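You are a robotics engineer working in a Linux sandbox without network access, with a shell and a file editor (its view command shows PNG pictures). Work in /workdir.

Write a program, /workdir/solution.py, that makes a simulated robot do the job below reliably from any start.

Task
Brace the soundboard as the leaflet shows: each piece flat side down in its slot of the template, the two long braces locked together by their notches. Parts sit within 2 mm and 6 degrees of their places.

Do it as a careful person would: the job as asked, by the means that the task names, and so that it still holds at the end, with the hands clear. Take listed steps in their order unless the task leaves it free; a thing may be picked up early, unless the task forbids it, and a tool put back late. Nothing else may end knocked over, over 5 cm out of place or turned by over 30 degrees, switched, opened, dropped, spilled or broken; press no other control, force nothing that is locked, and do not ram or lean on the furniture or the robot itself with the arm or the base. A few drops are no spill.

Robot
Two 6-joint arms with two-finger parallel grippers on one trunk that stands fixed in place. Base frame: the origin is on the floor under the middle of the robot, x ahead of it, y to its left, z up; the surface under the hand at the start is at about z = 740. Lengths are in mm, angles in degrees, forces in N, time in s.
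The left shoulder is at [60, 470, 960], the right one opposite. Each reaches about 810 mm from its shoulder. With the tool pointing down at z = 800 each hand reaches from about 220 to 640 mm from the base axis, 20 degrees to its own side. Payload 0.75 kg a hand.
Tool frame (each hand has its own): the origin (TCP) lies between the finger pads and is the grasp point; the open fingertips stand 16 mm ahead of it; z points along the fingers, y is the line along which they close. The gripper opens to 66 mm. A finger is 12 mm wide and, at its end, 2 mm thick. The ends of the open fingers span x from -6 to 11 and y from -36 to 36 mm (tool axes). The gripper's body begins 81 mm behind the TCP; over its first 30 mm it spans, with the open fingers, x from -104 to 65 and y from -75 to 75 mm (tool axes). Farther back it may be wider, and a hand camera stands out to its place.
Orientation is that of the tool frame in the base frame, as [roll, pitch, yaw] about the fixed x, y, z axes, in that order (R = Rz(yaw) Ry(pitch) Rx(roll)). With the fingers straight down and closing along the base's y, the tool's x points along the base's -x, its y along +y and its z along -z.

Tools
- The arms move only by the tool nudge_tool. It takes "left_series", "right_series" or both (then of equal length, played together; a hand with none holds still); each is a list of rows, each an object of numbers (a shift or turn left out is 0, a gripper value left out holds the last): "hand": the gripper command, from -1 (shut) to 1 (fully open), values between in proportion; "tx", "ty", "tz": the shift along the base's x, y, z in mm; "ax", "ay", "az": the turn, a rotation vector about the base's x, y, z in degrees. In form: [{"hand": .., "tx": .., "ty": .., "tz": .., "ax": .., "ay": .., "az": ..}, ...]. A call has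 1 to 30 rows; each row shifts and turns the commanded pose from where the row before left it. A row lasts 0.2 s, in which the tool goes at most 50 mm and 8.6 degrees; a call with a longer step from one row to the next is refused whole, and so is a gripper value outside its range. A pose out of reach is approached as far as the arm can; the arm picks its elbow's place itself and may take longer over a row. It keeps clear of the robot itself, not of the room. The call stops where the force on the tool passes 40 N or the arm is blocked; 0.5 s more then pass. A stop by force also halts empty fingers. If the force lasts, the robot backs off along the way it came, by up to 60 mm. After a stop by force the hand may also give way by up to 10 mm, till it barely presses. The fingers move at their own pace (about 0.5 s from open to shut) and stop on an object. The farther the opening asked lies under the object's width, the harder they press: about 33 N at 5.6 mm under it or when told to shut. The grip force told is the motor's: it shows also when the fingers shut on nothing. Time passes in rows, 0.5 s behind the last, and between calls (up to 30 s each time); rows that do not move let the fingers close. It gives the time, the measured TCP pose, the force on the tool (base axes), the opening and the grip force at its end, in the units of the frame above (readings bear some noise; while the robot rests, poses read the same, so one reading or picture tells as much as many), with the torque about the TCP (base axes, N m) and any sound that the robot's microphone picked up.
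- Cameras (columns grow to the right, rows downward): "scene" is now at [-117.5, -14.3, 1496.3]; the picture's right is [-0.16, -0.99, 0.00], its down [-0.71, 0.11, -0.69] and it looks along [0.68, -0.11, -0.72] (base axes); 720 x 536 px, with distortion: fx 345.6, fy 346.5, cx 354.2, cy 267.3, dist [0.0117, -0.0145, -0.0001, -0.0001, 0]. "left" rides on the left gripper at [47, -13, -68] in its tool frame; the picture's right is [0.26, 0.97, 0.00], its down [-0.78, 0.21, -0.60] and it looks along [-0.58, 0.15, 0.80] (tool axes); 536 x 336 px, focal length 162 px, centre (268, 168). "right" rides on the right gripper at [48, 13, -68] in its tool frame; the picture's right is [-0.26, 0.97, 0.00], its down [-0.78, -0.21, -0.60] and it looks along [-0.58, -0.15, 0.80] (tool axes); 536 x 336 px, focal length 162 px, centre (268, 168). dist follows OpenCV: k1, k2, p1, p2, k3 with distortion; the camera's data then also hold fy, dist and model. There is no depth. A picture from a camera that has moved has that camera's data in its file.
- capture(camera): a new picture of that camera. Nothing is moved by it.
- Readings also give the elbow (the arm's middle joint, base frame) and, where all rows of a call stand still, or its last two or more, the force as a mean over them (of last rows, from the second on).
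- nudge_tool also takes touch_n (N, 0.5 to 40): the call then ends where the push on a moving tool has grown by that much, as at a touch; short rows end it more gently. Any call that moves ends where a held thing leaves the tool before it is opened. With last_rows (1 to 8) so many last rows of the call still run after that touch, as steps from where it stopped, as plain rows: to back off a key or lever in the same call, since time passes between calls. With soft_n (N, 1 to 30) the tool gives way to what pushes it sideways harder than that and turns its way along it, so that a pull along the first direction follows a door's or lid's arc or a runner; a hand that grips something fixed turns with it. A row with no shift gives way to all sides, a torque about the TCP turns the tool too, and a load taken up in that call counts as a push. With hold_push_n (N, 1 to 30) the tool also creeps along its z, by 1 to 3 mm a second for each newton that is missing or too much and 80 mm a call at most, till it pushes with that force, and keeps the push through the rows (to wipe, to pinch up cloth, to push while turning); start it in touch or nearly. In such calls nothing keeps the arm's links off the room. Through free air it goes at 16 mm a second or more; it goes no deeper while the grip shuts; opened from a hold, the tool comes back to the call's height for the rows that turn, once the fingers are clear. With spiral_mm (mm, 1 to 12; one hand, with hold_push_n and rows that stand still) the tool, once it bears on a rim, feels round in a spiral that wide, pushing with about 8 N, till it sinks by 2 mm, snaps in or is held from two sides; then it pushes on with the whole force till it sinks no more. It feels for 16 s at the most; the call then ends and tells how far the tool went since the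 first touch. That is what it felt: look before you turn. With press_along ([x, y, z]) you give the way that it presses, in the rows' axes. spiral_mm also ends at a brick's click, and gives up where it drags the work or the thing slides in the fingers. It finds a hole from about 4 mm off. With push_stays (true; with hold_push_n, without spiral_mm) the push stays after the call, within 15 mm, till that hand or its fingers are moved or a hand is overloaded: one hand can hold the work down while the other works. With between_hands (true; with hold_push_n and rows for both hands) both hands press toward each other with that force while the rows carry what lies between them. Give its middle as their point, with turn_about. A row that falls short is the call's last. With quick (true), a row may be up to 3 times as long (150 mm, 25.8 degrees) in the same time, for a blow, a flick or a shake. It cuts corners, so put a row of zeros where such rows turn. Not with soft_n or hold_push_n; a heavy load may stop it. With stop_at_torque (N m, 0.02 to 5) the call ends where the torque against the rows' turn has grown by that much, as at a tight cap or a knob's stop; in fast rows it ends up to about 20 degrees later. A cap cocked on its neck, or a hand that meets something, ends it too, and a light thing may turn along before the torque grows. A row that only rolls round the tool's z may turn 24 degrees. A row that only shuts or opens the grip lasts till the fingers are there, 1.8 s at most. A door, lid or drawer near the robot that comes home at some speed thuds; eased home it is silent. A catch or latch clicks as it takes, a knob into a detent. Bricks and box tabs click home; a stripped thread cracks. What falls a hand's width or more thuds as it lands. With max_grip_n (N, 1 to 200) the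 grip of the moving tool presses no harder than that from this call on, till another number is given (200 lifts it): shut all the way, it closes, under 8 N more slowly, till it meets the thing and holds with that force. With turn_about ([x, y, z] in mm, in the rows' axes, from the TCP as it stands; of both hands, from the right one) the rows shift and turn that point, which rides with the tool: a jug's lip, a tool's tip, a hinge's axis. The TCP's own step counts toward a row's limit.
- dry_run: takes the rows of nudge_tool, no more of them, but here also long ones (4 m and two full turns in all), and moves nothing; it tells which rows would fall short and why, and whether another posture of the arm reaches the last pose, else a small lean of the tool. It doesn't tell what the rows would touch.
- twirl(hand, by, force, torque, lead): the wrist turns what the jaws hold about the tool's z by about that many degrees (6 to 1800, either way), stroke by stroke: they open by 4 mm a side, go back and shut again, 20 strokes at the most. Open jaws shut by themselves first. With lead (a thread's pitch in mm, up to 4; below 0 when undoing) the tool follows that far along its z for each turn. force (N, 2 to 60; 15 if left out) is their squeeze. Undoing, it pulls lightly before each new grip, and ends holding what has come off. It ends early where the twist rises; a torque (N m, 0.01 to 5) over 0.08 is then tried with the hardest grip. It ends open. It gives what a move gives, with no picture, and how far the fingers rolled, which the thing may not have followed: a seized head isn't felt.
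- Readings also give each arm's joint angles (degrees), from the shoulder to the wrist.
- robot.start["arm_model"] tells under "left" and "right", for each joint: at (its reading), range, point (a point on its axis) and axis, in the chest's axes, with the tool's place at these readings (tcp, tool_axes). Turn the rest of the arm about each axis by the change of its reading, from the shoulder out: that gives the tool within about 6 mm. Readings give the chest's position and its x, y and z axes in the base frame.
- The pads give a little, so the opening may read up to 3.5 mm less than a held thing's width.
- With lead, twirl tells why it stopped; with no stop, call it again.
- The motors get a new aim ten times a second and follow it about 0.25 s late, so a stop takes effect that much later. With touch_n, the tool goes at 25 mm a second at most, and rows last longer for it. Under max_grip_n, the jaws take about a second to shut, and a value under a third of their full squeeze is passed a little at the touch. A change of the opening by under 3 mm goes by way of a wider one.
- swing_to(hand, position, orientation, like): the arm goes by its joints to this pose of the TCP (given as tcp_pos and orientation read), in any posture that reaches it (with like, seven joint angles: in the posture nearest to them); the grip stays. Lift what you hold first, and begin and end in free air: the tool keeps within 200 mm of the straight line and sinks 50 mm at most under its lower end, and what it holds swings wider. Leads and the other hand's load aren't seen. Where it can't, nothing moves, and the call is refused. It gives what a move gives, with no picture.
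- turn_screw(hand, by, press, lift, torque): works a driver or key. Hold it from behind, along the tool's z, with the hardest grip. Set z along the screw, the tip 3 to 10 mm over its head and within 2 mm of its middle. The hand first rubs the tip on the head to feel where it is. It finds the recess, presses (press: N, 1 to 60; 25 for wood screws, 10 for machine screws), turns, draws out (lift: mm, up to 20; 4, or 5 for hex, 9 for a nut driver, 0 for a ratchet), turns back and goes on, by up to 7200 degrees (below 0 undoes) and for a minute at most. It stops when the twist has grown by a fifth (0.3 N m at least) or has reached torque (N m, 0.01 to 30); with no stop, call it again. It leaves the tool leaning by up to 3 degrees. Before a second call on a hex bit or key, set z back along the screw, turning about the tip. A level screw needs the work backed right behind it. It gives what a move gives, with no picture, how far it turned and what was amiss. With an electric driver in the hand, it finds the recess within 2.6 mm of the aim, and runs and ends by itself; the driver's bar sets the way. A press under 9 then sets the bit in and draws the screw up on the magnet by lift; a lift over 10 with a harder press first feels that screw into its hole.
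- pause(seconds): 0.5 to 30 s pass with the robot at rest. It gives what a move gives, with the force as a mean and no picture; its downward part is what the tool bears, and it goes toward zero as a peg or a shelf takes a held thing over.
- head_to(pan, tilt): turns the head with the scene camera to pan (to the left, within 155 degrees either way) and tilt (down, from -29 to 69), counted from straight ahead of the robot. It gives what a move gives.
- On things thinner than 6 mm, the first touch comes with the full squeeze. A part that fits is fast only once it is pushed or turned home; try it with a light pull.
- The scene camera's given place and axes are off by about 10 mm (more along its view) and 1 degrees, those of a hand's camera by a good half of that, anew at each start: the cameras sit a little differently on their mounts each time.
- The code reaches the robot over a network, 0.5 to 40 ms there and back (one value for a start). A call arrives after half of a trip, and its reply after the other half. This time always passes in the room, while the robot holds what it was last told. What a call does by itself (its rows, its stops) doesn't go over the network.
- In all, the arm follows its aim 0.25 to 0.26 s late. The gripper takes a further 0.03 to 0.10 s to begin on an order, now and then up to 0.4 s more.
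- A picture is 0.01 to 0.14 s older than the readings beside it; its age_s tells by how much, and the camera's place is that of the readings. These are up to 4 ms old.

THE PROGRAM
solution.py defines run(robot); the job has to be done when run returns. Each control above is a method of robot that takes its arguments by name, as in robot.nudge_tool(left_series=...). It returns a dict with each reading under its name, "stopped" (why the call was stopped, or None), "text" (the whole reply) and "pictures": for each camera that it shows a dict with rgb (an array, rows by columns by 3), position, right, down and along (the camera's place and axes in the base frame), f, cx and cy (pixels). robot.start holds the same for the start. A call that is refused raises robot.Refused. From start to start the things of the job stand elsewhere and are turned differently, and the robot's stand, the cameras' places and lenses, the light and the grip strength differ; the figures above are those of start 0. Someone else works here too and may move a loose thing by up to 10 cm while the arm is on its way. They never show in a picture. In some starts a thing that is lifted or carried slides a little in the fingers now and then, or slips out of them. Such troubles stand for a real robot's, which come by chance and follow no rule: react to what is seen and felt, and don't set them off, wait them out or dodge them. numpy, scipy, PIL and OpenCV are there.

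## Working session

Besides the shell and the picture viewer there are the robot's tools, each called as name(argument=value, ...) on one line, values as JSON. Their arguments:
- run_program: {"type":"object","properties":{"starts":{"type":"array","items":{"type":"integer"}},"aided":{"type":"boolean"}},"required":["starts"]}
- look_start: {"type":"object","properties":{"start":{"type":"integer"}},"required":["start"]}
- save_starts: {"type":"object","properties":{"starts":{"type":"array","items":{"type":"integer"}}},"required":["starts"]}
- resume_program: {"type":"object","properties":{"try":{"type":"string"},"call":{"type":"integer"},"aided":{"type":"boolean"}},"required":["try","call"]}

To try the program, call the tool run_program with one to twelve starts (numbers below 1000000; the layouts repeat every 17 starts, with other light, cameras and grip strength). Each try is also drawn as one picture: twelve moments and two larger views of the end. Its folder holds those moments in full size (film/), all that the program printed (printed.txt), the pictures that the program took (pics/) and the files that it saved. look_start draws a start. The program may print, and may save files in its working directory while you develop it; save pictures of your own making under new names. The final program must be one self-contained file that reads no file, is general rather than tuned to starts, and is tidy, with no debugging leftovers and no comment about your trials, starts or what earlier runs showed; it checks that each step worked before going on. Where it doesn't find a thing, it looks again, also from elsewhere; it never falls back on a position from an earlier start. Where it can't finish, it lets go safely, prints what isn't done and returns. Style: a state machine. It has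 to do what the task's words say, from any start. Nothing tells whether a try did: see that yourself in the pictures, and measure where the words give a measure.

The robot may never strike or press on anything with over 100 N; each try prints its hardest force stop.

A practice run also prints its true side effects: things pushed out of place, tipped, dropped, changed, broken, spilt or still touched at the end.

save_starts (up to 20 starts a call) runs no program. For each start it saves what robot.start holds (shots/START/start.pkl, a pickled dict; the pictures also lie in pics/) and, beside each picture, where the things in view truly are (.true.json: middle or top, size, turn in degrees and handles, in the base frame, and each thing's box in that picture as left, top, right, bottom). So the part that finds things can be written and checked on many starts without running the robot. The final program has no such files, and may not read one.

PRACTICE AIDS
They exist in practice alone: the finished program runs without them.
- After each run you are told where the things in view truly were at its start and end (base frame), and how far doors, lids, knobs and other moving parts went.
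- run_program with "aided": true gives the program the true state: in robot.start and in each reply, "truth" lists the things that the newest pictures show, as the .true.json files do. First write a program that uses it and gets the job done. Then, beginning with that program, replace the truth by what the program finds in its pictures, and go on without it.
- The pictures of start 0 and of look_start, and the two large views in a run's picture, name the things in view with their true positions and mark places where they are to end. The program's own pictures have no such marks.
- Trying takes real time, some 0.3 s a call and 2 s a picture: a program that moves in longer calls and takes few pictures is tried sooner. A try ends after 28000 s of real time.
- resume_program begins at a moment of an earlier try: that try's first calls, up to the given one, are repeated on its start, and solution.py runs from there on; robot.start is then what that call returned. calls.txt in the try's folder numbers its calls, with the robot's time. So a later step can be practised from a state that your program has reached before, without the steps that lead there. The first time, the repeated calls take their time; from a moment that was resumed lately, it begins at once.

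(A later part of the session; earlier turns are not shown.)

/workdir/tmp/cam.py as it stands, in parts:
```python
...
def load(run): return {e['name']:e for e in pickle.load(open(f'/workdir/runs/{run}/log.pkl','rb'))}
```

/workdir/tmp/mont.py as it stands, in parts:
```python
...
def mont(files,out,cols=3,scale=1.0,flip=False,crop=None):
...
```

```bash
cd /workdir && cat src/c_view.py src/d_template.py src/e_solid.py
```

```text
# ----------------------------------------------------------------------------
# Pictures, and fitting a pose to edges in them
# ----------------------------------------------------------------------------

def given_pose(picture):
    axes = np.array([picture["right"], picture["down"], picture["along"]], float).T
    return frame(Rotation.from_matrix(axes).as_matrix(), picture["position"])


def sample(image, pixels):
    """The image's values at any array of (column, row) places."""
    places = (pixels - 0.5).astype(np.float32).reshape(-1, 1, 2)
    parts = [cv2.remap(image, places[i:i + 30000], None, cv2.INTER_LINEAR, borderMode=cv2.BORDER_REPLICATE)
             for i in range(0, len(places), 30000)]
    shape = pixels.shape[:-1] + image.shape[2:]
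    return np.concatenate(parts).reshape(shape) if parts else np.zeros(shape, np.float32)


def blurred(image, sigma):
    return cv2.GaussianBlur(image.astype(np.float32), (0, 0), sigma)


def ramp(values, low, high):
    return np.clip((values - low) / (high - low), 0, 1)


class View:
    """A picture with its lens, its camera's pose and how sure that pose is."""

    def __init__(self, camera, picture, pose, spread, gains=(1, 1, 1)):
        self.camera = camera
        self.pose = pose
        self.spread = spread
        self.focal = np.array([picture["f"], picture.get("fy", picture["f"])])
        self.centre = np.array([picture["cx"], picture["cy"]])
        self.dist = np.array(picture.get("dist", np.zeros(5)), float)
        self.raw = np.asarray(picture["rgb"], np.float32)[..., :3]
        self.size = np.array(self.raw.shape[1::-1])
        self.hidden = np.zeros(self.raw.shape[:2], np.float32)
        self.located = False
        self.balance(gains)

    def balance(self, gains):
        self.gains = np.array(gains, np.float32)
        self.rgb = blurred(self.raw * self.gains, 0.6)

    @property
    def eye(self):
        return self.pose[:3, 3]

    def lens(self, local):
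        flat = local[..., :2] / np.maximum(local[..., 2:], 1e-3)
        if self.dist.any():
            r2 = np.minimum((flat ** 2).sum(-1, keepdims=True), 2.5)
            flat = flat * (1 + r2 * (self.dist[0] + r2 * (self.dist[1] + r2 * self.dist[4])))
        return np.clip(flat * self.focal + self.centre, -5000, 5000)

    def project(self, points, pose=None):
        return self.lens(apply(inverse(self.pose if pose is None else pose), points))

    def inside(self, pixels, margin=3):
        return ((pixels > margin) & (pixels < self.size - margin)).all(-1)

    def sees(self, pixels, margin=3):
        return self.inside(pixels, margin) & (sample(self.hidden, pixels) < 0.3)

    def from_above(self, image, area, height, cell):
        """The image laid out on a level plane; rows run along x and columns along y."""
        xs, ys = np.arange(area[0], area[1], cell), np.arange(area[2], area[3], cell)
        pixels = self.project(np.stack(np.broadcast_arrays(xs[:, None], ys[None], height), -1))
        return (sample(image, pixels).T * self.inside(pixels, 1).T).T.astype(np.float32)

    def normals(self, points, tangents, across):
        """Pixels of edge points, the edges' normals there, and pixels per mm along across."""
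        pixels = self.project(points)
        along = unit(self.project(points + 0.05 * tangents) - pixels)
        normals = np.stack([along[:, 1], -along[:, 0]], -1)
        scale = ((self.project(points + 0.05 * across) - pixels) * normals).sum(1) / 0.05
        return pixels, normals * np.where(scale < 0, -1, 1)[:, None], abs(scale)


def strongest_step(rise, places, reach):
    """The place and height of the best peak in each row of rise; near ones are preferred."""
    rows = np.arange(len(rise))
    peak = np.zeros(rise.shape, bool)
    peak[:, 1:-1] = (rise[:, 1:-1] >= rise[:, :-2]) & (rise[:, 1:-1] > rise[:, 2:])
    best = np.argmax(rise * peak * (1 - 0.4 * (places / reach) ** 2), 1)
    height = (rise * peak)[rows, best]
    weight = np.maximum(rise - 0.6 * height[:, None], 0) * (abs(places - places[best][:, None]) < 1.1)
    return (weight * places).sum(1) / np.maximum(weight.sum(1), 1e-6), height


def jacobian(function, x, step=1e-3):
    value = function(x)
    return value, np.stack([(function(x + step * axis) - value) / step for axis in np.eye(len(x))], -1)


def robust_fit(misses, x, prior, noise, rounds=3):
    """Gauss-Newton on misses(x) with outliers damped; prior is the information of x about 0."""
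    for _ in range(rounds):
        value, slope = jacobian(misses, x)
        weight = 1 / (1 + (value / noise) ** 2) ** 2 / noise ** 2
        information = (slope.T * weight) @ slope + prior
        x = x - np.linalg.solve(information, slope.T @ (weight * value) + prior @ x)
    return x, np.linalg.inv(information)


def anneal(score, spread, blurs, seed=0, count=400):
    """Search for the step with the best score(steps, blur), from wide to narrow."""
    random = np.random.default_rng(seed)
    mean, scatter = np.zeros(len(spread)), spread
    information = np.linalg.inv(spread)
    for blur in blurs:
        steps = random.multivariate_normal(mean, scatter, count, method="eigh")
        steps[0] = mean
        merit = score(steps, blur) - 0.002 * np.einsum("ni,ij,nj->n", steps, information, steps)
        best = steps[np.argsort(-merit)[:count // 12]]
        mean, scatter = best.mean(0), 0.9 * np.cov(best.T) + 0.3 * scatter
    return mean


def spread_of(*sigmas):
    return np.diag(np.array(sigmas, float) ** 2)


# ----------------------------------------------------------------------------
# The template. Its frame lies on the floor of the slots where the long braces
# cross; x runs to the neck.
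# ----------------------------------------------------------------------------

BENCH_Z = 740.0
BOARD_Z = 755.0
FLOOR_Z = 758.0
SLOT_DEPTH = 2.8
BOARD_BOX = (-258.0, 208.0, -165.0, 165.0)
NOTCH_AT = 26.0
SOUND_HOLE = (70.0, 43.85)
OUTLINE = (202.0, 203.2, 201.4, 191.7, 172.3, 147.2, 119.7, 98.2, 95.0,
           108.1, 134.6, 164.7, 188.3, 204.0, 213.6, 216.4, 214.8, 213.4)
OUTLINE_ANGLES = (0, 13.21, 22.97, 31.17, 38.35, 45.28, 53.32, 66.88, 83.93,
                  99.46, 111.34, 120.0, 127.98, 136.2, 144.96, 155.11, 168.48, 180)

# name: kind of piece, x, y, turn, length, width; in the leaflet's order
SLOTS = {
    "bridge plate": ("bridge plate", -75.1, 0.0, 90, 85.1, 33.1),
    "notched long brace": ("notched long brace", -18.45, -18.45, 45, 293.5, 8.9),
    "lapped long brace": ("lapped long brace", -18.45, 18.45, -45, 293.5, 8.9),
    "long tone bar": ("long tone bar", -134.0, -13.0, 74, 197.5, 8.9),
    "short tone bar": ("short tone bar", -177.7, 17.0, 74, 141.6, 8.9),
    "far lower finger brace": ("finger brace", -11.0, 59.0, 45, 45.3, 7.9),
    "near lower finger brace": ("finger brace", -11.0, -59.0, -45, 45.3, 7.9),
    "far upper finger brace": ("finger brace", 93.0, 53.0, 0, 45.3, 7.9),
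    "near upper finger brace": ("finger brace", 93.0, -53.0, 0, 45.3, 7.9),
    "flat neck brace": ("flat neck brace", 157.0, 0.0, 90, 121.1, 19.0),
    "thick cross bar": ("thick cross bar", 128.0, 0.0, 90, 171.3, 11.9),
}
ORANGE = np.array([160.0, 95.0, 55.0])


def slot_pose(name):
    return flat_pose(*SLOTS[name][1:3], 0, SLOTS[name][3])


def outline(count):
    """Points round the template's edge, and the outward normals there."""
    curve = CubicSpline(np.array(OUTLINE_ANGLES) * DEG, OUTLINE, bc_type="clamped")
    angle = np.linspace(-np.pi, np.pi, count, endpoint=False)
    radius, slope = curve(abs(angle))[:, None], (curve(abs(angle), 1) * np.sign(angle))[:, None]
    out = np.c_[np.cos(angle), np.sin(angle), 0 * angle]
    round_ = np.c_[-np.sin(angle), np.cos(angle), 0 * angle]
    return radius * out - [20, 0, 0], unit(radius * out - slope * round_)


def template_edges():
    """Points where dark meets orange, the normals into the orange, its width, and the slots' names."""
    parts = [(*outline(360), 6.0, "")]
    angle = np.linspace(0, 2 * np.pi, 80, endpoint=False)
    ring = np.c_[np.cos(angle), np.sin(angle), 0 * angle]
    parts.append((ring * SOUND_HOLE[1] + [SOUND_HOLE[0], 0, 0], -ring, 4.0, ""))
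    for name, (_, _, _, _, length, width) in SLOTS.items():
        pose = slot_pose(name)
        along = np.linspace(2.5 - length / 2, length / 2 - 2.5, int(length / 4))
        if "long brace" in name:
            along = along[abs(along - NOTCH_AT) > 8]
        across = np.linspace(2.5 - width / 2, width / 2 - 2.5, max(3, int(width / 3)))
        for sign in (1, -1):
            for x, y, axis, room in ((along, sign * width / 2, 1, width), (sign * length / 2, across, 0, length)):
                points = apply(pose, np.stack(np.broadcast_arrays(x, y, 0.0), -1))
                parts.append((points, np.tile(-sign * pose[:3, axis], (len(points), 1)), room, name))
    return (np.vstack([p[0] for p in parts]), np.vstack([p[1] for p in parts]),
            np.concatenate([[p[2]] * len(p[0]) for p in parts]),
            np.concatenate([[p[3]] * len(p[0]) for p in parts]))


def orangeness(rgb):
    red, green = rgb[..., 0], rgb[..., 1]
    return ramp((red - green) / (red + 25), 0.19, 0.30) * ramp(red, 50, 85)


class Template:
    """The template's place on the bench; it also tells where a camera truly is."""

    def __init__(self, pose):
        self.pose = pose
        points, normals, self.room, self.names = template_edges()
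        self.points, self.normals = apply(pose, points), normals @ pose[:3, :3].T
        self.filled = set()

    @classmethod
    def search(cls, view):
        """Find the template in a picture of the whole bench; None where it doesn't show."""
        cell, area, half = 4.0, (0, 1100, -800, 800), 68
        seen = view.from_above(view.rgb, area, FLOOR_Z, cell)
        seen = blurred(np.dstack([seen[..., 0] - seen[..., 1], 0.4 * seen[..., 0]]), 0.8)
        best = (0.0, None)
        for yaw in range(0, 360, 4):
            sketch = cls.sketch(yaw, cell, half)
            match = cv2.matchTemplate(seen, sketch, cv2.TM_CCOEFF_NORMED)
            _, value, _, (column, row) = cv2.minMaxLoc(match)
            if value > best[0]:
                best = value, flat_pose(area[0] + (row + half) * cell, area[2] + (column + half) * cell,
                                        FLOOR_Z, yaw)
        if best[0] < 0.25:
            return None
        template, given = cls(best[1]), view.pose
        view.spread = spread_of(10, 10, 10, 1.5, 1.5, 1.5)
        if not template.locate(view):
            return None
        pose = given @ inverse(view.pose) @ template.pose
        template = cls(flat_pose(pose[0, 3], pose[1, 3], FLOOR_Z, yaw_of(pose)))
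        view.pose = template.pose @ inverse(pose) @ given
        return template

    @staticmethod
    def sketch(yaw, cell, half):
        image = np.full((2 * half + 1, 2 * half + 1, 2), (-25, 22), np.float32)

        def fill(points, colour):
            corners = apply(turn("z", yaw), points)[:, 1::-1] / cell + half
            cv2.fillPoly(image, [np.int32(corners * 16)], colour, shift=4)

        x0, x1, y0, y1 = BOARD_BOX
        fill(np.array([[x0, y0, 0], [x1, y0, 0], [x1, y1, 0], [x0, y1, 0]]), (30, 60))
        points, normals = outline(60)
        fill(points + 5 * normals, (55, 60))
        fill(points - 2 * normals, (12, 26))
        angle = np.linspace(0, 2 * np.pi, 20)
        fill(np.c_[np.cos(angle), np.sin(angle), 0 * angle] * SOUND_HOLE[1] + [SOUND_HOLE[0], 0, 0], (30, 60))
        for name, (*_, length, width) in SLOTS.items():
            box = np.array([[-1, -1, 0], [1, -1, 0], [1, 1, 0], [-1, 1, 0]]) * [length / 2, width / 2 - 2, 0]
            fill(apply(slot_pose(name), box), (55, 60))
        return blurred(image, 0.8)

    def slot(self, name):
        return self.pose @ slot_pose(name)

    def open_edges(self):
        return ~np.isin(self.names, list(self.filled))

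    def match(self, view, reach):
        """The edge points that are found, where, the normals, and how many ought to show."""
        towards = ((view.eye - self.points) * self.normals).sum(1)
        points = self.points + np.outer(towards < 0, [0, 0, SLOT_DEPTH])
        pixels, normals, scale = view.normals(points, np.cross(self.normals, [0, 0, 1]), self.normals)
        showing = (self.room - SLOT_DEPTH * abs(towards) / max(view.eye[2] - FLOOR_Z, 1)) * scale
        keep = self.open_edges() & (showing > (1.5 if view.camera == "scene" else 3)) & view.sees(pixels)
        points, pixels, normals = points[keep], pixels[keep], normals[keep]
        places = np.arange(-reach - 1.5, reach + 1.51, 0.25)
        rgb = sample(view.rgb, pixels[:, None] + places[:, None] * normals[:, None])
        rise = rgb[:, 8:-4, 0] - rgb[:, 4:-8, 0]
        if view.camera != "scene":
            rise = rise * (orangeness(rgb[:, 12:]) > 0.1)
        place, height = strongest_step(rise, places[6:-6], reach)
        found = height > 7
        return points[found], (pixels + place[:, None] * normals)[found], normals[found], len(points)

    def coarse_step(self, view, start, spread, seed):
        keep = np.flatnonzero(self.open_edges())[::3]
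        bright = apply(inverse(start), self.points[keep] + 3 * self.normals[keep])
        dark = apply(inverse(start), self.points[keep] - 7 * self.normals[keep])
        orange = orangeness(view.rgb) * (1 - view.hidden)
        count = max(view.sees(view.lens(bright)).sum(), 20)

        def score(steps, blur):
            poses, image = twists(steps), np.pad(blurred(orange, blur)[1:-1, 1:-1], 1)
            sums = [sample(image, view.lens((points - poses[:, None, :3, 3]) @ poses[:, :3, :3])).sum(1)
                    for points in (bright, dark)]
            return (sums[0] - sums[1]) / count

        blurs = np.array([5, 5, 4, 4, 3, 3, 2, 2, 1.5, 1.5, 1]) * (0.4 if view.camera == "scene" else 1)
        return anneal(score, spread, blurs, seed)

    def locate(self, view, attempts=3):
        """Correct the view's pose by the template's edges; False where too little of them shows."""
        start, spread = view.pose, view.spread
        prior, best = np.linalg.inv(spread), None
        if self.match(view, 2)[3] < 30:
            return False
        for attempt in range(attempts + 1):
            step = self.coarse_step(view, start, spread, attempt) if attempt else np.zeros(6)
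            for reach in (6, 4, 2.5, 2, 1.5):
                view.pose = start @ twist(step)
                points, pixels, normals, showing = self.match(view, reach)

                def misses(x):
                    return ((view.project(points, start @ twist(x)) - pixels) * normals).sum(1)

                step, scatter = robust_fit(misses, step, prior, reach / 3)
            hits = int((abs(misses(step)) < 0.5).sum())
            if step @ prior @ step < 60 and (best is None or hits > best[0]):
                best = hits, hits / max(showing, 1), step, scatter
            if best and best[1] > 0.75 and best[0] > 60:
                break
        view.quality = best[:2] if best else (0, 0)
        if not best or best[0] < 30 or best[1] < 0.45:
            view.pose = start
            return False
        view.pose, view.spread, view.located = start @ twist(best[2]), best[3], True
        return True

    def gains(self, view):
        """The gains that give the slots' floor its known colour in this view."""
        keep = self.open_edges() & (self.room > 7)
        pixels = view.project(self.points[keep] + 4 * self.normals[keep])
        colours = sample(view.raw, pixels[view.sees(pixels)])
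        if len(colours) < 40:
            return None
        red = colours[:, 0] / np.maximum(colours[:, 1], 1)
        return ORANGE / np.median(colours[red >= np.median(red)], 0)


# ----------------------------------------------------------------------------
# Convex solids: the pieces and the fingertips
# ----------------------------------------------------------------------------

class Solid:
    """A convex body with points along its edges."""

    def __init__(self, corners, spacing=2.5):
        self.corners = np.array(corners, float)
        hull = ConvexHull(self.corners)
        self.planes = np.unique(hull.equations.round(5), axis=0)
        rows = []
        for face, neighbours in enumerate(hull.neighbors):
            for vertex, other in enumerate(neighbours):
                normals = hull.equations[[face, other], :3]
                if other < face or normals[0] @ normals[1] > 0.9995:
                    continue
                start, end = self.corners[np.delete(hull.simplices[face], vertex)]
                length = norm(end - start)
                margin = min(1.5 / length, 0.35)
                for part in np.linspace(margin, 1 - margin, max(3, int(length / spacing))):
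                    rows.append([start + part * (end - start), (end - start) / length, *normals])
        self.points, self.tangents, self.first, self.second = np.transpose(rows, (1, 0, 2))

    def silhouette(self, eye):
        """Which edge points lie on the outline from an eye in the body's own frame."""
        rays = eye - self.points
        return ((rays * self.first).sum(1) > 0) != ((rays * self.second).sum(1) > 0)

    def blocks(self, eye, points, grown=0.0):
        """Whether the body lies between the eye and each point, all in its own frame."""
        gap = self.planes[:, :3] @ eye + self.planes[:, 3] - grown
        speed = (points - eye) @ self.planes[:, :3].T
        cut = -gap / np.where(abs(speed) < 1e-9, 1e-9, speed)
        enters = np.where(speed < -1e-9, cut, 0).max(1)
        leaves = np.where(speed >= -1e-9, cut, 1).min(1)
        return enters < np.minimum(leaves, 1)

    def distance(self, points):
        """About how far outside the body these points of its frame are; below 0 inside."""
        return (points @ self.planes[:, :3].T + self.planes[:, 3]).max(-1)
```

```bash
cd /workdir && cat tmp/dev.py tmp/mont.py tmp/t5.py; ls tmp runs; cat shots/0/pics/000_scene.true.json | head -100
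```

```text
import glob,pickle,sys,time,json
exec(''.join(open(f).read() for f in sorted(glob.glob('/workdir/src/*.py'))))
np.set_printoptions(suppress=True,linewidth=170,precision=2)
def read(r,h): return frame(Rotation.from_euler('xyz',r[h+'_orientation'],degrees=True).as_matrix(),r[h+'_tcp_pos'])
def blackmask(v):
    g=blurred(v.raw,1); m=((g.max(2)<48)&(g[...,0]<1.2*g[...,1]+1)&(g[...,1]<1.2*g[...,0]+1)).astype(np.uint8)
    m=cv2.morphologyEx(m,cv2.MORPH_OPEN,np.ones((5,5))); return cv2.dilate(m,np.ones((5,5))).astype(np.float32)
import cv2,numpy as np,sys
def mont(files,out,cols=3,scale=1.0,flip=False,crop=None):
    a=[]
    for f in files:
        im=cv2.imread(f) if isinstance(f,str) else f
        if crop: im=im[crop[1]:crop[3],crop[0]:crop[2]]
        if flip: im=im[::-1,::-1]
        im=cv2.resize(im,None,fx=scale,fy=scale,interpolation=cv2.INTER_CUBIC if scale>=1 else cv2.INTER_AREA)
        if isinstance(f,str): cv2.putText(im,f.split('/')[-1][:-4],(3,16),0,.6,(0,0,255),2)
        a.append(im)
    H=max(x.shape[0] for x in a); W=max(x.shape[1] for x in a)
    a=[cv2.copyMakeBorder(x,0,H-x.shape[0],0,W-x.shape[1],0) for x in a]
    while len(a)%cols: a.append(a[0]*0)
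    cv2.imwrite(out,np.vstack([np.hstack(a[i:i+cols]) for i in range(0,len(a),cols)]))
from dev import *
from scipy.optimize import least_squares
D=pickle.load(open('D.pkl','rb'))
MOUNT={'left':twist([47.7,-12.6,-68,-31.13,-23.97,72.44]),'right':twist([47.5,12.6,-67,-25.67,-33.37,100.8])}
V=[]; CAL={}
for s,(T,out) in D.items():
  for h in SIDE:
    O=[o for o in out if o['h']==h]; TT=Template(T)
    #print(s,h,[int(160/g[0]) for o in O[::2] for g in [TT.gains(View(h,o['pic'],o['cam'],None))] if g is not None])
    sig=np.r_[10,10,4,[3]*6,[4]*3,[.6]*3]
    model=lambda o,x: shift(*x[:3])@forward(h,o['q']+x[3:9])@MOUNT[h]@twist(x[9:15])
    f=lambda x:np.r_[np.concatenate([offset(model(o,x*sig),o['cam'])/[.5,.5,.5,.15,.15,.15] for o in O]),x]
    x=least_squares(f,np.zeros(15),loss='soft_l1').x*sig; CAL[s,h]=x
    p=dict(O[0]['pic']); p['rgb']=np.percentile([o['pic']['rgb'] for o in O],75,axis=0)
    V.append((View(h,p,MOUNT[h]@twist(x[9:]),None),66.1))
pickle.dump(CAL,open('CAL.pkl','wb'))
J=list(range(6))
for e in pickle.load(open('../runs/007_start0/log.pkl','rb')):
    if e['tag']=='pic' and e['state'][e['h']+'_opening']>5:
        j=int(e['h']=='right'); V.append((View(e['h'],e['pic'],V[j][0].pose,None),e['state'][e['h']+'_opening'])); J.append(j)
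def corners(m,w,sg):
    xa,xb,z,t,sa,sb,st,y0=m
    return np.array([[x,sg*(w/2+y0+y),zz] for zz,xs,ys in((z,(xa,xb),(0,t)),(z-15,(xa-sa,xb+sb),(0,t+st))) for x in xs for y in ys])
m=np.array([[-6,6,16,2,3,3,5,0.]]*2)
def edges(c,v):
    E=[(0,1),(0,2),(1,3),(2,3),(0,4),(1,5),(2,6),(3,7)]; uv=v.project(c); hull=list(ConvexHull(uv).vertices); out=[]
    for a,b in E:
        if a in hull and b in hull and (hull.index(a)-hull.index(b))%len(hull) in(1,len(hull)-1): out.append((a,b))
    return out
dx=np.zeros((6,3))
for reach in (12,8,6,4,3,2,2):
    ms=[]
    for j,(v,w) in enumerate(V):
        for k,sg in enumerate((1,-1)):
            c=corners(m[k],w,sg)+dx[J[j]]; uv=v.project(c)
            for a,b in edges(c,v):
                ln=norm(uv[a]-uv[b])
                if ln<5: continue
                ts=np.linspace(.2,.8,int(ln/2))[:,None]; px=v.project(c[a]+(c[b]-c[a])*ts); d=unit(uv[b]-uv[a]); n=np.array([d[1],-d[0]]); n*=np.sign(n@(uv[a]-uv.mean(0)))
                pl=np.arange(-reach-1,reach+1.01,.25); pr=sample(v.rgb,px[:,None]+pl[:,None]*n)[...,1]; o,hh=strongest_step(pr[:,4:]-pr[:,:-4],pl[2:-2],reach); g=hh>10
                ms.append((j,k,sg,a,b,ts[g],(px+o[:,None]*n)[g],n))
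    def f(x):
        mm=x[:16].reshape(2,8); d=x[16:].reshape(6,3); r=[]
        for j,k,sg,a,b,ts,q,n in ms:
            c=corners(mm[k],V[j][1],sg)+d[J[j]]; r.append((V[j][0].project(c[a]+(c[b]-c[a])*ts)-q)@n)
        return np.concatenate(r+[d.ravel()/1.5,(mm[0]-mm[1])*float(sys.argv[1]),(mm-[-6,6,16,2,3,3,5,0]).ravel()/np.tile([10,10,10,.5,10,10,10,2],2)])
    o=least_squares(f,np.r_[m.ravel(),dx.ravel()],loss='cauchy',f_scale=reach/3); m=o.x[:16].reshape(2,8); dx=o.x[16:].reshape(6,3)
print(m,dx.ravel(),np.median(abs(o.fun)))
ims=[]
for j in (6,9,12,14):
    v,w=V[j]; im=cv2.resize((255*(v.raw/255)**.6).astype('uint8')[110:250,170:370,::-1],None,fx=4,fy=4,interpolation=cv2.INTER_CUBIC)
    for k,sg in enumerate((1,-1)):
        c=corners(m[k],w,sg)+dx[J[j]]; uv=(v.project(c)-[170,110])*4
        for a,b in edges(c,v): cv2.line(im,tuple(np.int32(uv[a])),tuple(np.int32(uv[b])),(0,255*k,255),1)
    ims.append(im)
from mont import mont; mont(ims,'v.png',cols=2)
runs:
002_start1
003_start0
004_start0
005_start0
006_start0
006_start13
006_start4
007_start0
008_start0

tmp:
CAL.pkl
D.pkl
TP.pkl
V.pkl
VM.pkl
base.py
build.sh
cam.py
db.py
dev.py
g.py
kin.py
mont.py
pt.py
sheet.py
sheet0.png
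sheet1.png
sheet2.png
t1.py
t2.py
t3.py
t4.py
t5.py
t6.py
tb.py
tb2.py
v.png
v2.png
{"time_s": 0.0, "things": [{"name": "notched long brace", "centre": [539.0, 185.0, 748.0], "size": [292.0, 8.0, 16.0], "yaw": -7.0, "tilt": 0, "foot_top_z": [740.0, 756.0], "box": [240, 257, 260, 339]}, {"name": "lapped long brace", "centre": [576.0, 250.0, 748.0], "size": [292.0, 8.0, 16.0], "yaw": 177.0, "tilt": 0, "foot_top_z": [740.0, 756.0], "box": [219, 253, 236, 330]}, {"name": "thick cross bar", "centre": [444.0, -362.0, 748.0], "size": [170.0, 11.0, 17.0], "yaw": -4.0, "tilt": 0, "foot_top_z": [740.0, 757.0], "box": [438, 274, 458, 323]}, {"name": "long tone bar", "centre": [509.0, 359.0, 746.0], "size": [196.0, 8.0, 13.0], "yaw": -13.0, "tilt": 0, "foot_top_z": [740.0, 753.0], "box": [168, 283, 201, 341]}, {"name": "short tone bar", "centre": [390.0, 303.0, 746.0], "size": [140.0, 8.0, 13.0], "yaw": 2.0, "tilt": 0, "foot_top_z": [740.0, 753.0], "box": [194, 322, 205, 371]}, {"name": "finger brace", "centre": [667.0, -399.0, 745.0], "size": [44.0, 7.0, 11.0], "yaw": 130.0, "tilt": 0, "foot_top_z": [740.0, 751.0], "box": [431, 238, 441, 247]}, {"name": "finger brace", "centre": [588.0, -372.0, 745.0], "size": [44.0, 7.0, 11.0], "yaw": -75.0, "tilt": 0, "foot_top_z": [740.0, 751.0], "box": [429, 257, 442, 264]}, {"name": "finger brace", "centre": [525.0, -488.0, 745.0], "size": [44.0, 7.0, 11.0], "yaw": -170.0, "tilt": 0, "foot_top_z": [740.0, 751.0], "box": [474, 266, 484, 277]}, {"name": "finger brace", "centre": [630.0, -508.0, 745.0], "size": [44.0, 7.0, 11.0], "yaw": 44.0, "tilt": 0, "foot_top_z": [740.0, 751.0], "box": [465, 244, 479, 251]}, {"name": "bridge plate", "centre": [452.0, -444.0, 748.0], "size": [84.0, 32.0, 4.0], "yaw": -99.0, "tilt": 0, "foot_top_z": [746.0, 751.0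], "box": [459, 286, 491, 295]}, {"name": "flat neck brace", "centre": [381.0, -496.0, 757.0], "size": [120.0, 18.0, 6.0], "yaw": -16.0, "tilt": 0, "foot_top_z": [754.0, 760.0], "box": [497, 289, 512, 326]}, {"name": "ribbed rest", "centre": [390.0, -466.0, 747.0], "size": [96.0, 136.0, 14.0], "yaw": -106.0, "tilt": 0, "foot_top_z": [740.0, 754.0], "box": [471, 289, 514, 331]}]}
```

View /workdir/start0/pics/000_scene.png

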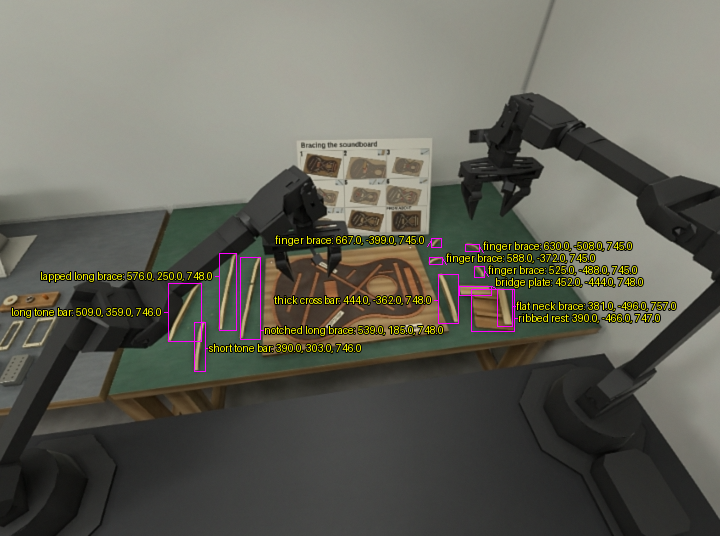

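```bash
cd /workdir/tmp && cat > t7.py <<'E'
from dev import *
from mont import mont
L=pickle.load(open('../runs/004_start0/log.pkl','rb'))
print([ (e['name'],e['cam']) for e in L])
ims=[]
for e in L:
    if e['name'] in ('r9','r10','r11','r12','r13','r14','r15','r16'):
        im=np.ascontiguousarray(np.asarray(e['pic']['rgb'])[::-1,::-1,::-1]); im=cv2.resize(im,None,fx=1.5,fy=1.5,interpolation=cv2.INTER_CUBIC); cv2.putText(im,e['name'],(3,20),0,.7,(0,0,255),2); ims.append(im)
mont(ims,'v.png',cols=2)
ims=[]
for e in L:
    if e['name'] in ['q%d'%i for i in range(6,14)]:
        im=np.ascontiguousarray(np.asarray(e['pic']['rgb'])[::-1,::-1,::-1]); im=cv2.resize(im,None,fx=1.5,fy=1.5,interpolation=cv2.INTER_CUBIC); cv2.putText(im,e['name'],(3,20),0,.7,(0,0,255),2); ims.append(im)
mont(ims,'v2.png',cols=2)
E
python t7.py
```

```text
[('l0', 'right'), ('l1', 'right'), ('l2', 'right'), ('l3', 'right'), ('l4', 'right'), ('l5', 'right'), ('l6', 'right'), ('l7', 'right'), ('l8', 'right'), ('r0', 'right'), ('r1', 'right'), ('r2', 'right'), ('r3', 'right'), ('r4', 'right'), ('r5', 'right'), ('r6', 'right'), ('r7', 'right'), ('r8', 'right'), ('r9', 'right'), ('r10', 'right'), ('r11', 'right'), ('r12', 'right'), ('r13', 'right'), ('r14', 'right'), ('r15', 'right'), ('r16', 'right'), ('q0', 'left'), ('q1', 'left'), ('q2', 'left'), ('q3', 'left'), ('q4', 'left'), ('q5', 'left'), ('q6', 'left'), ('q7', 'left'), ('q8', 'left'), ('q9', 'left'), ('q10', 'left'), ('q11', 'left'), ('q12', 'left'), ('q13', 'left'), ('s', 'scene')]
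```

View /workdir/tmp/v.png

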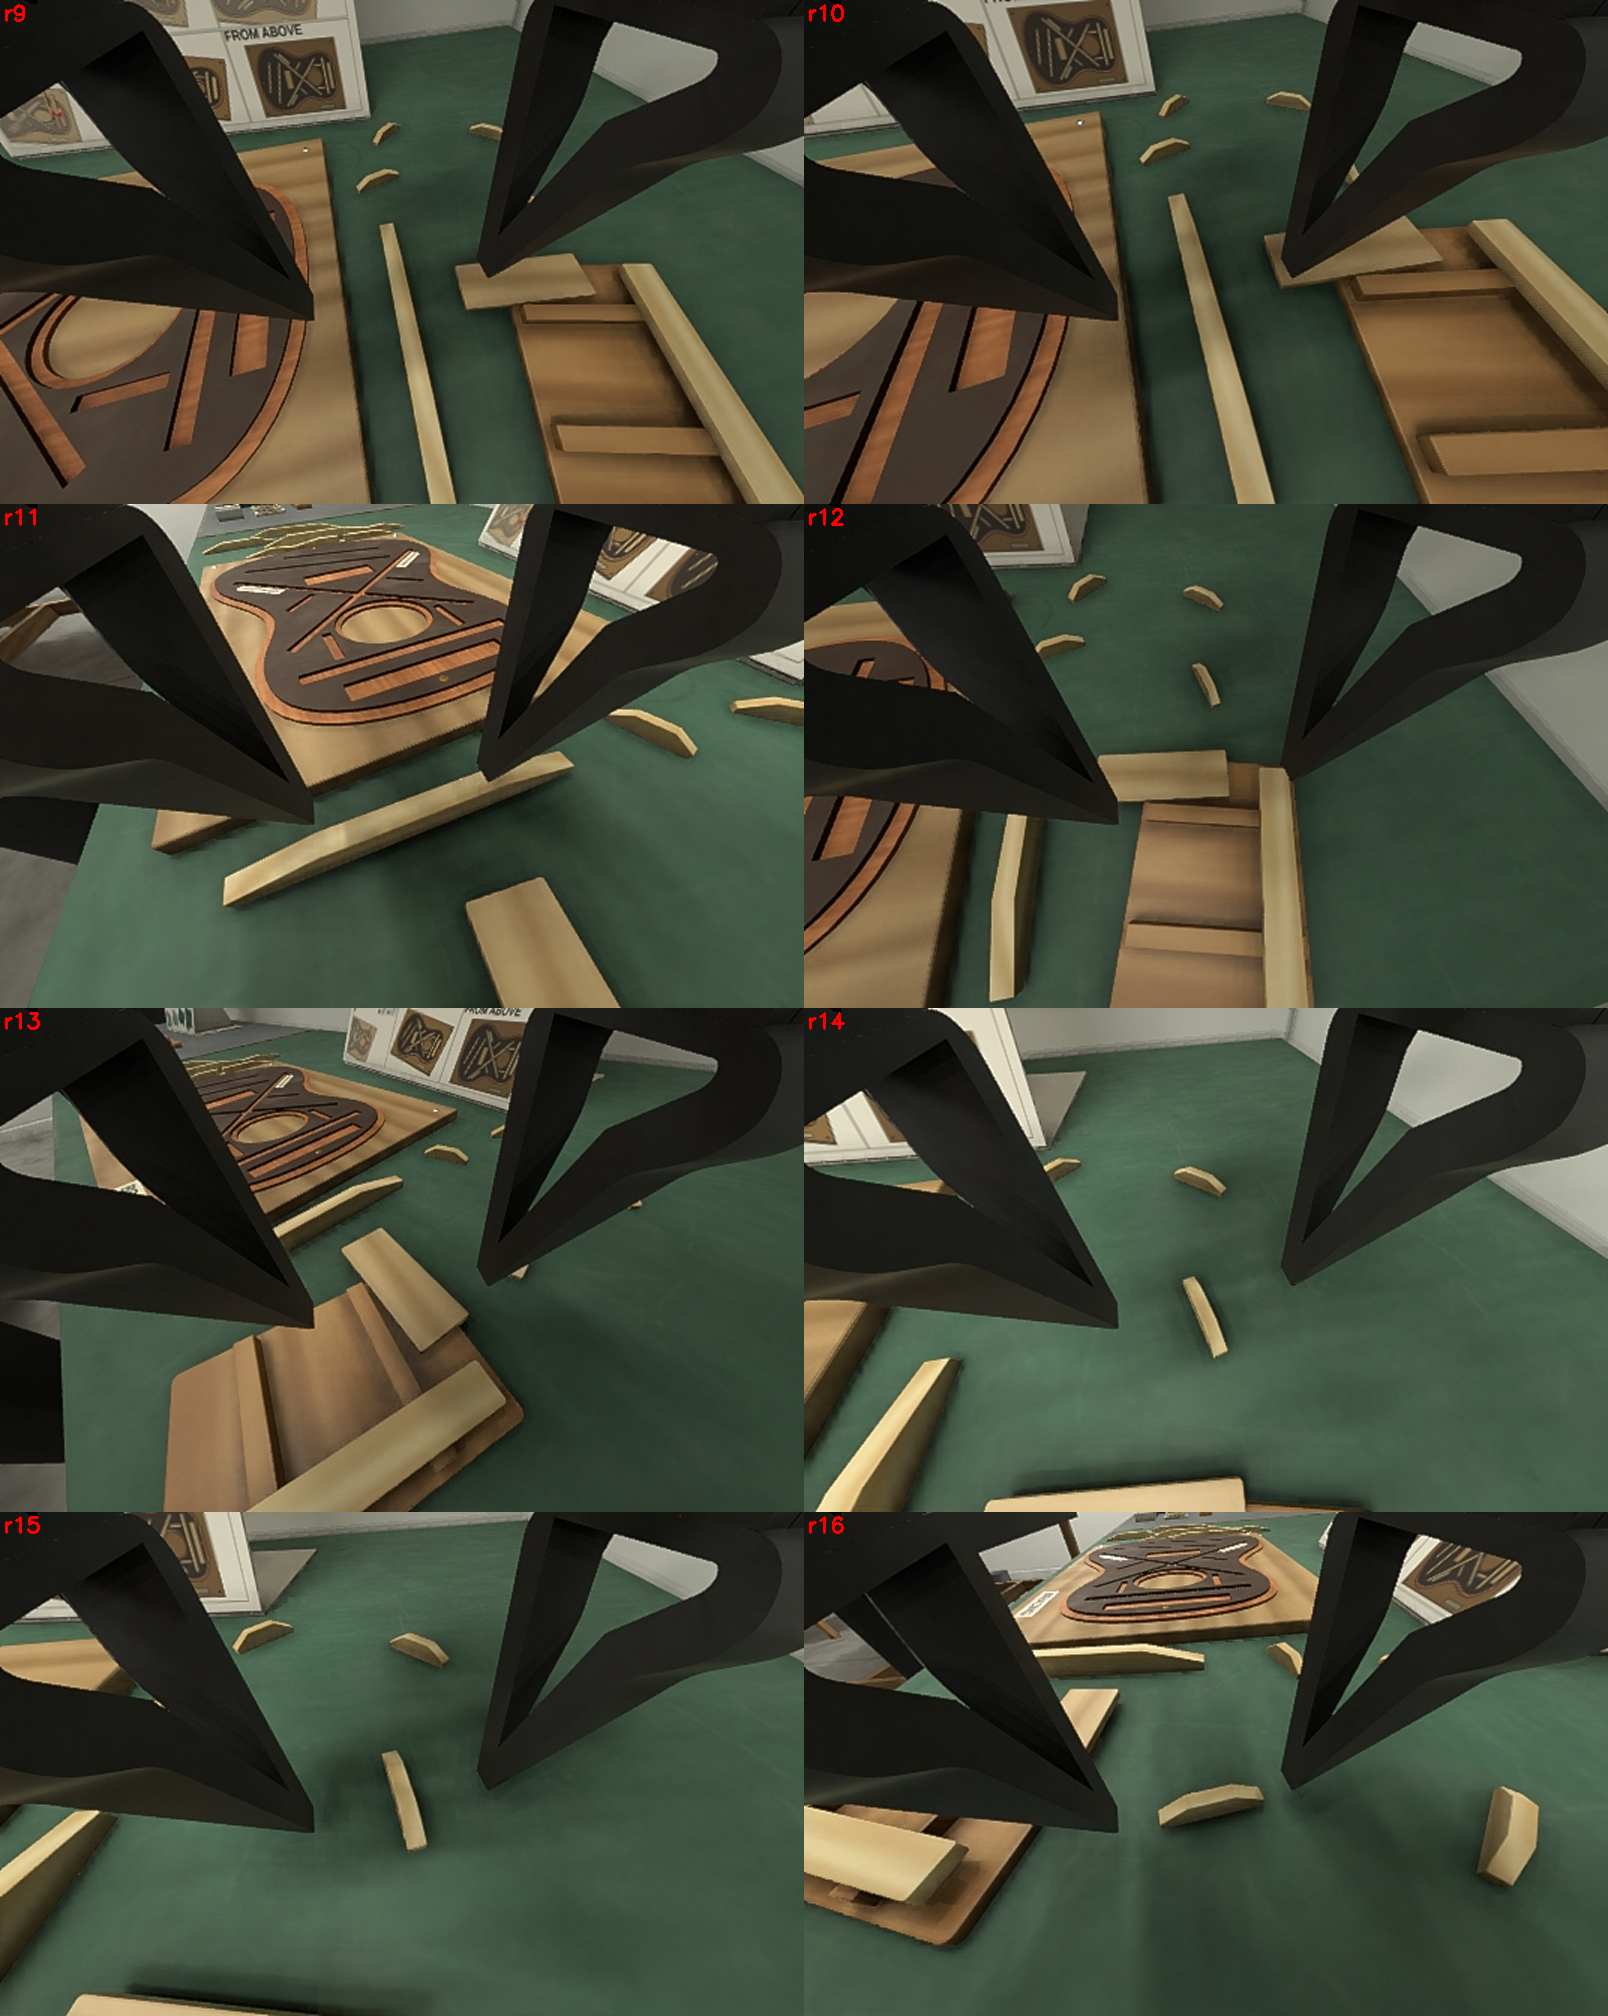

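View /workdir/tmp/v2.png

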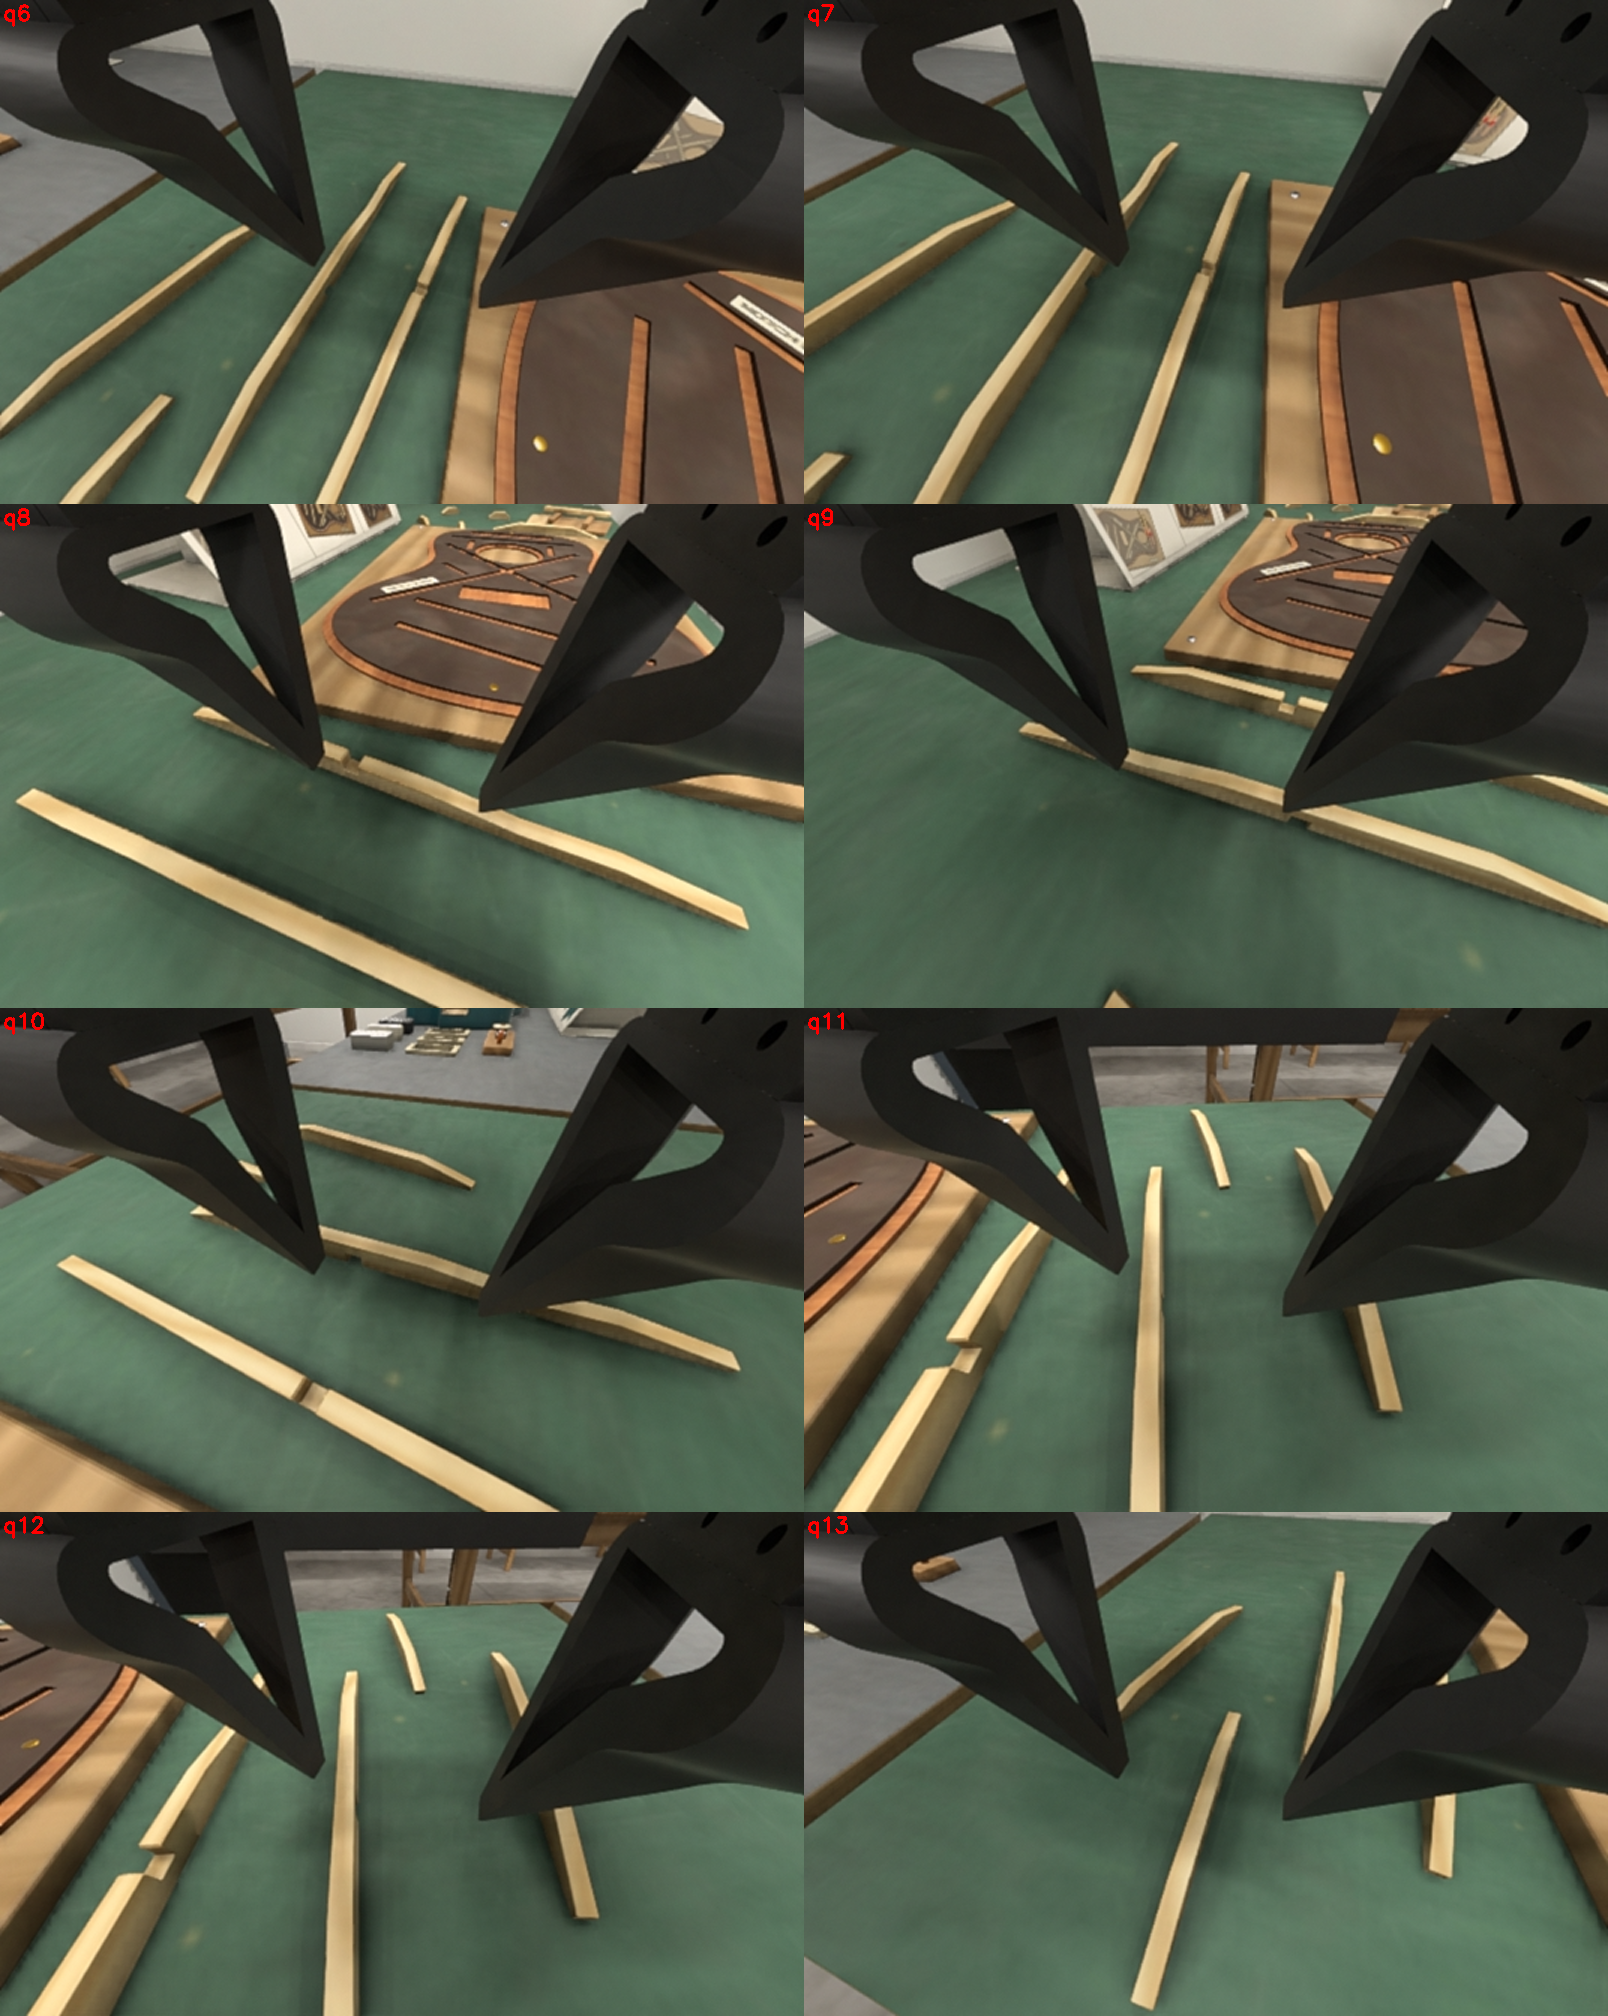

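```bash
cd /workdir/tmp && cat > t7.py <<'E'
from dev import *
from mont import mont
L={e['name']:e for e in pickle.load(open('../runs/004_start0/log.pkl','rb'))}
ims=[]
for n,x,y in (('r16',0,190),('r16',410,170),('r16',220,160),('r13',220,130),('r13',260,210),('r11',290,230),('r10',420,130),('r11',140,190),('q11',60,190)):
    im=np.ascontiguousarray(np.asarray(L[n]['pic']['rgb'])[::-1,::-1,::-1])[y:y+95,x:x+115]; im=cv2.resize(im,None,fx=4,fy=4,interpolation=cv2.INTER_CUBIC); ims.append(im)
mont(ims,'v.png',cols=3)
E
python t7.py
```

```text
(no output)
```

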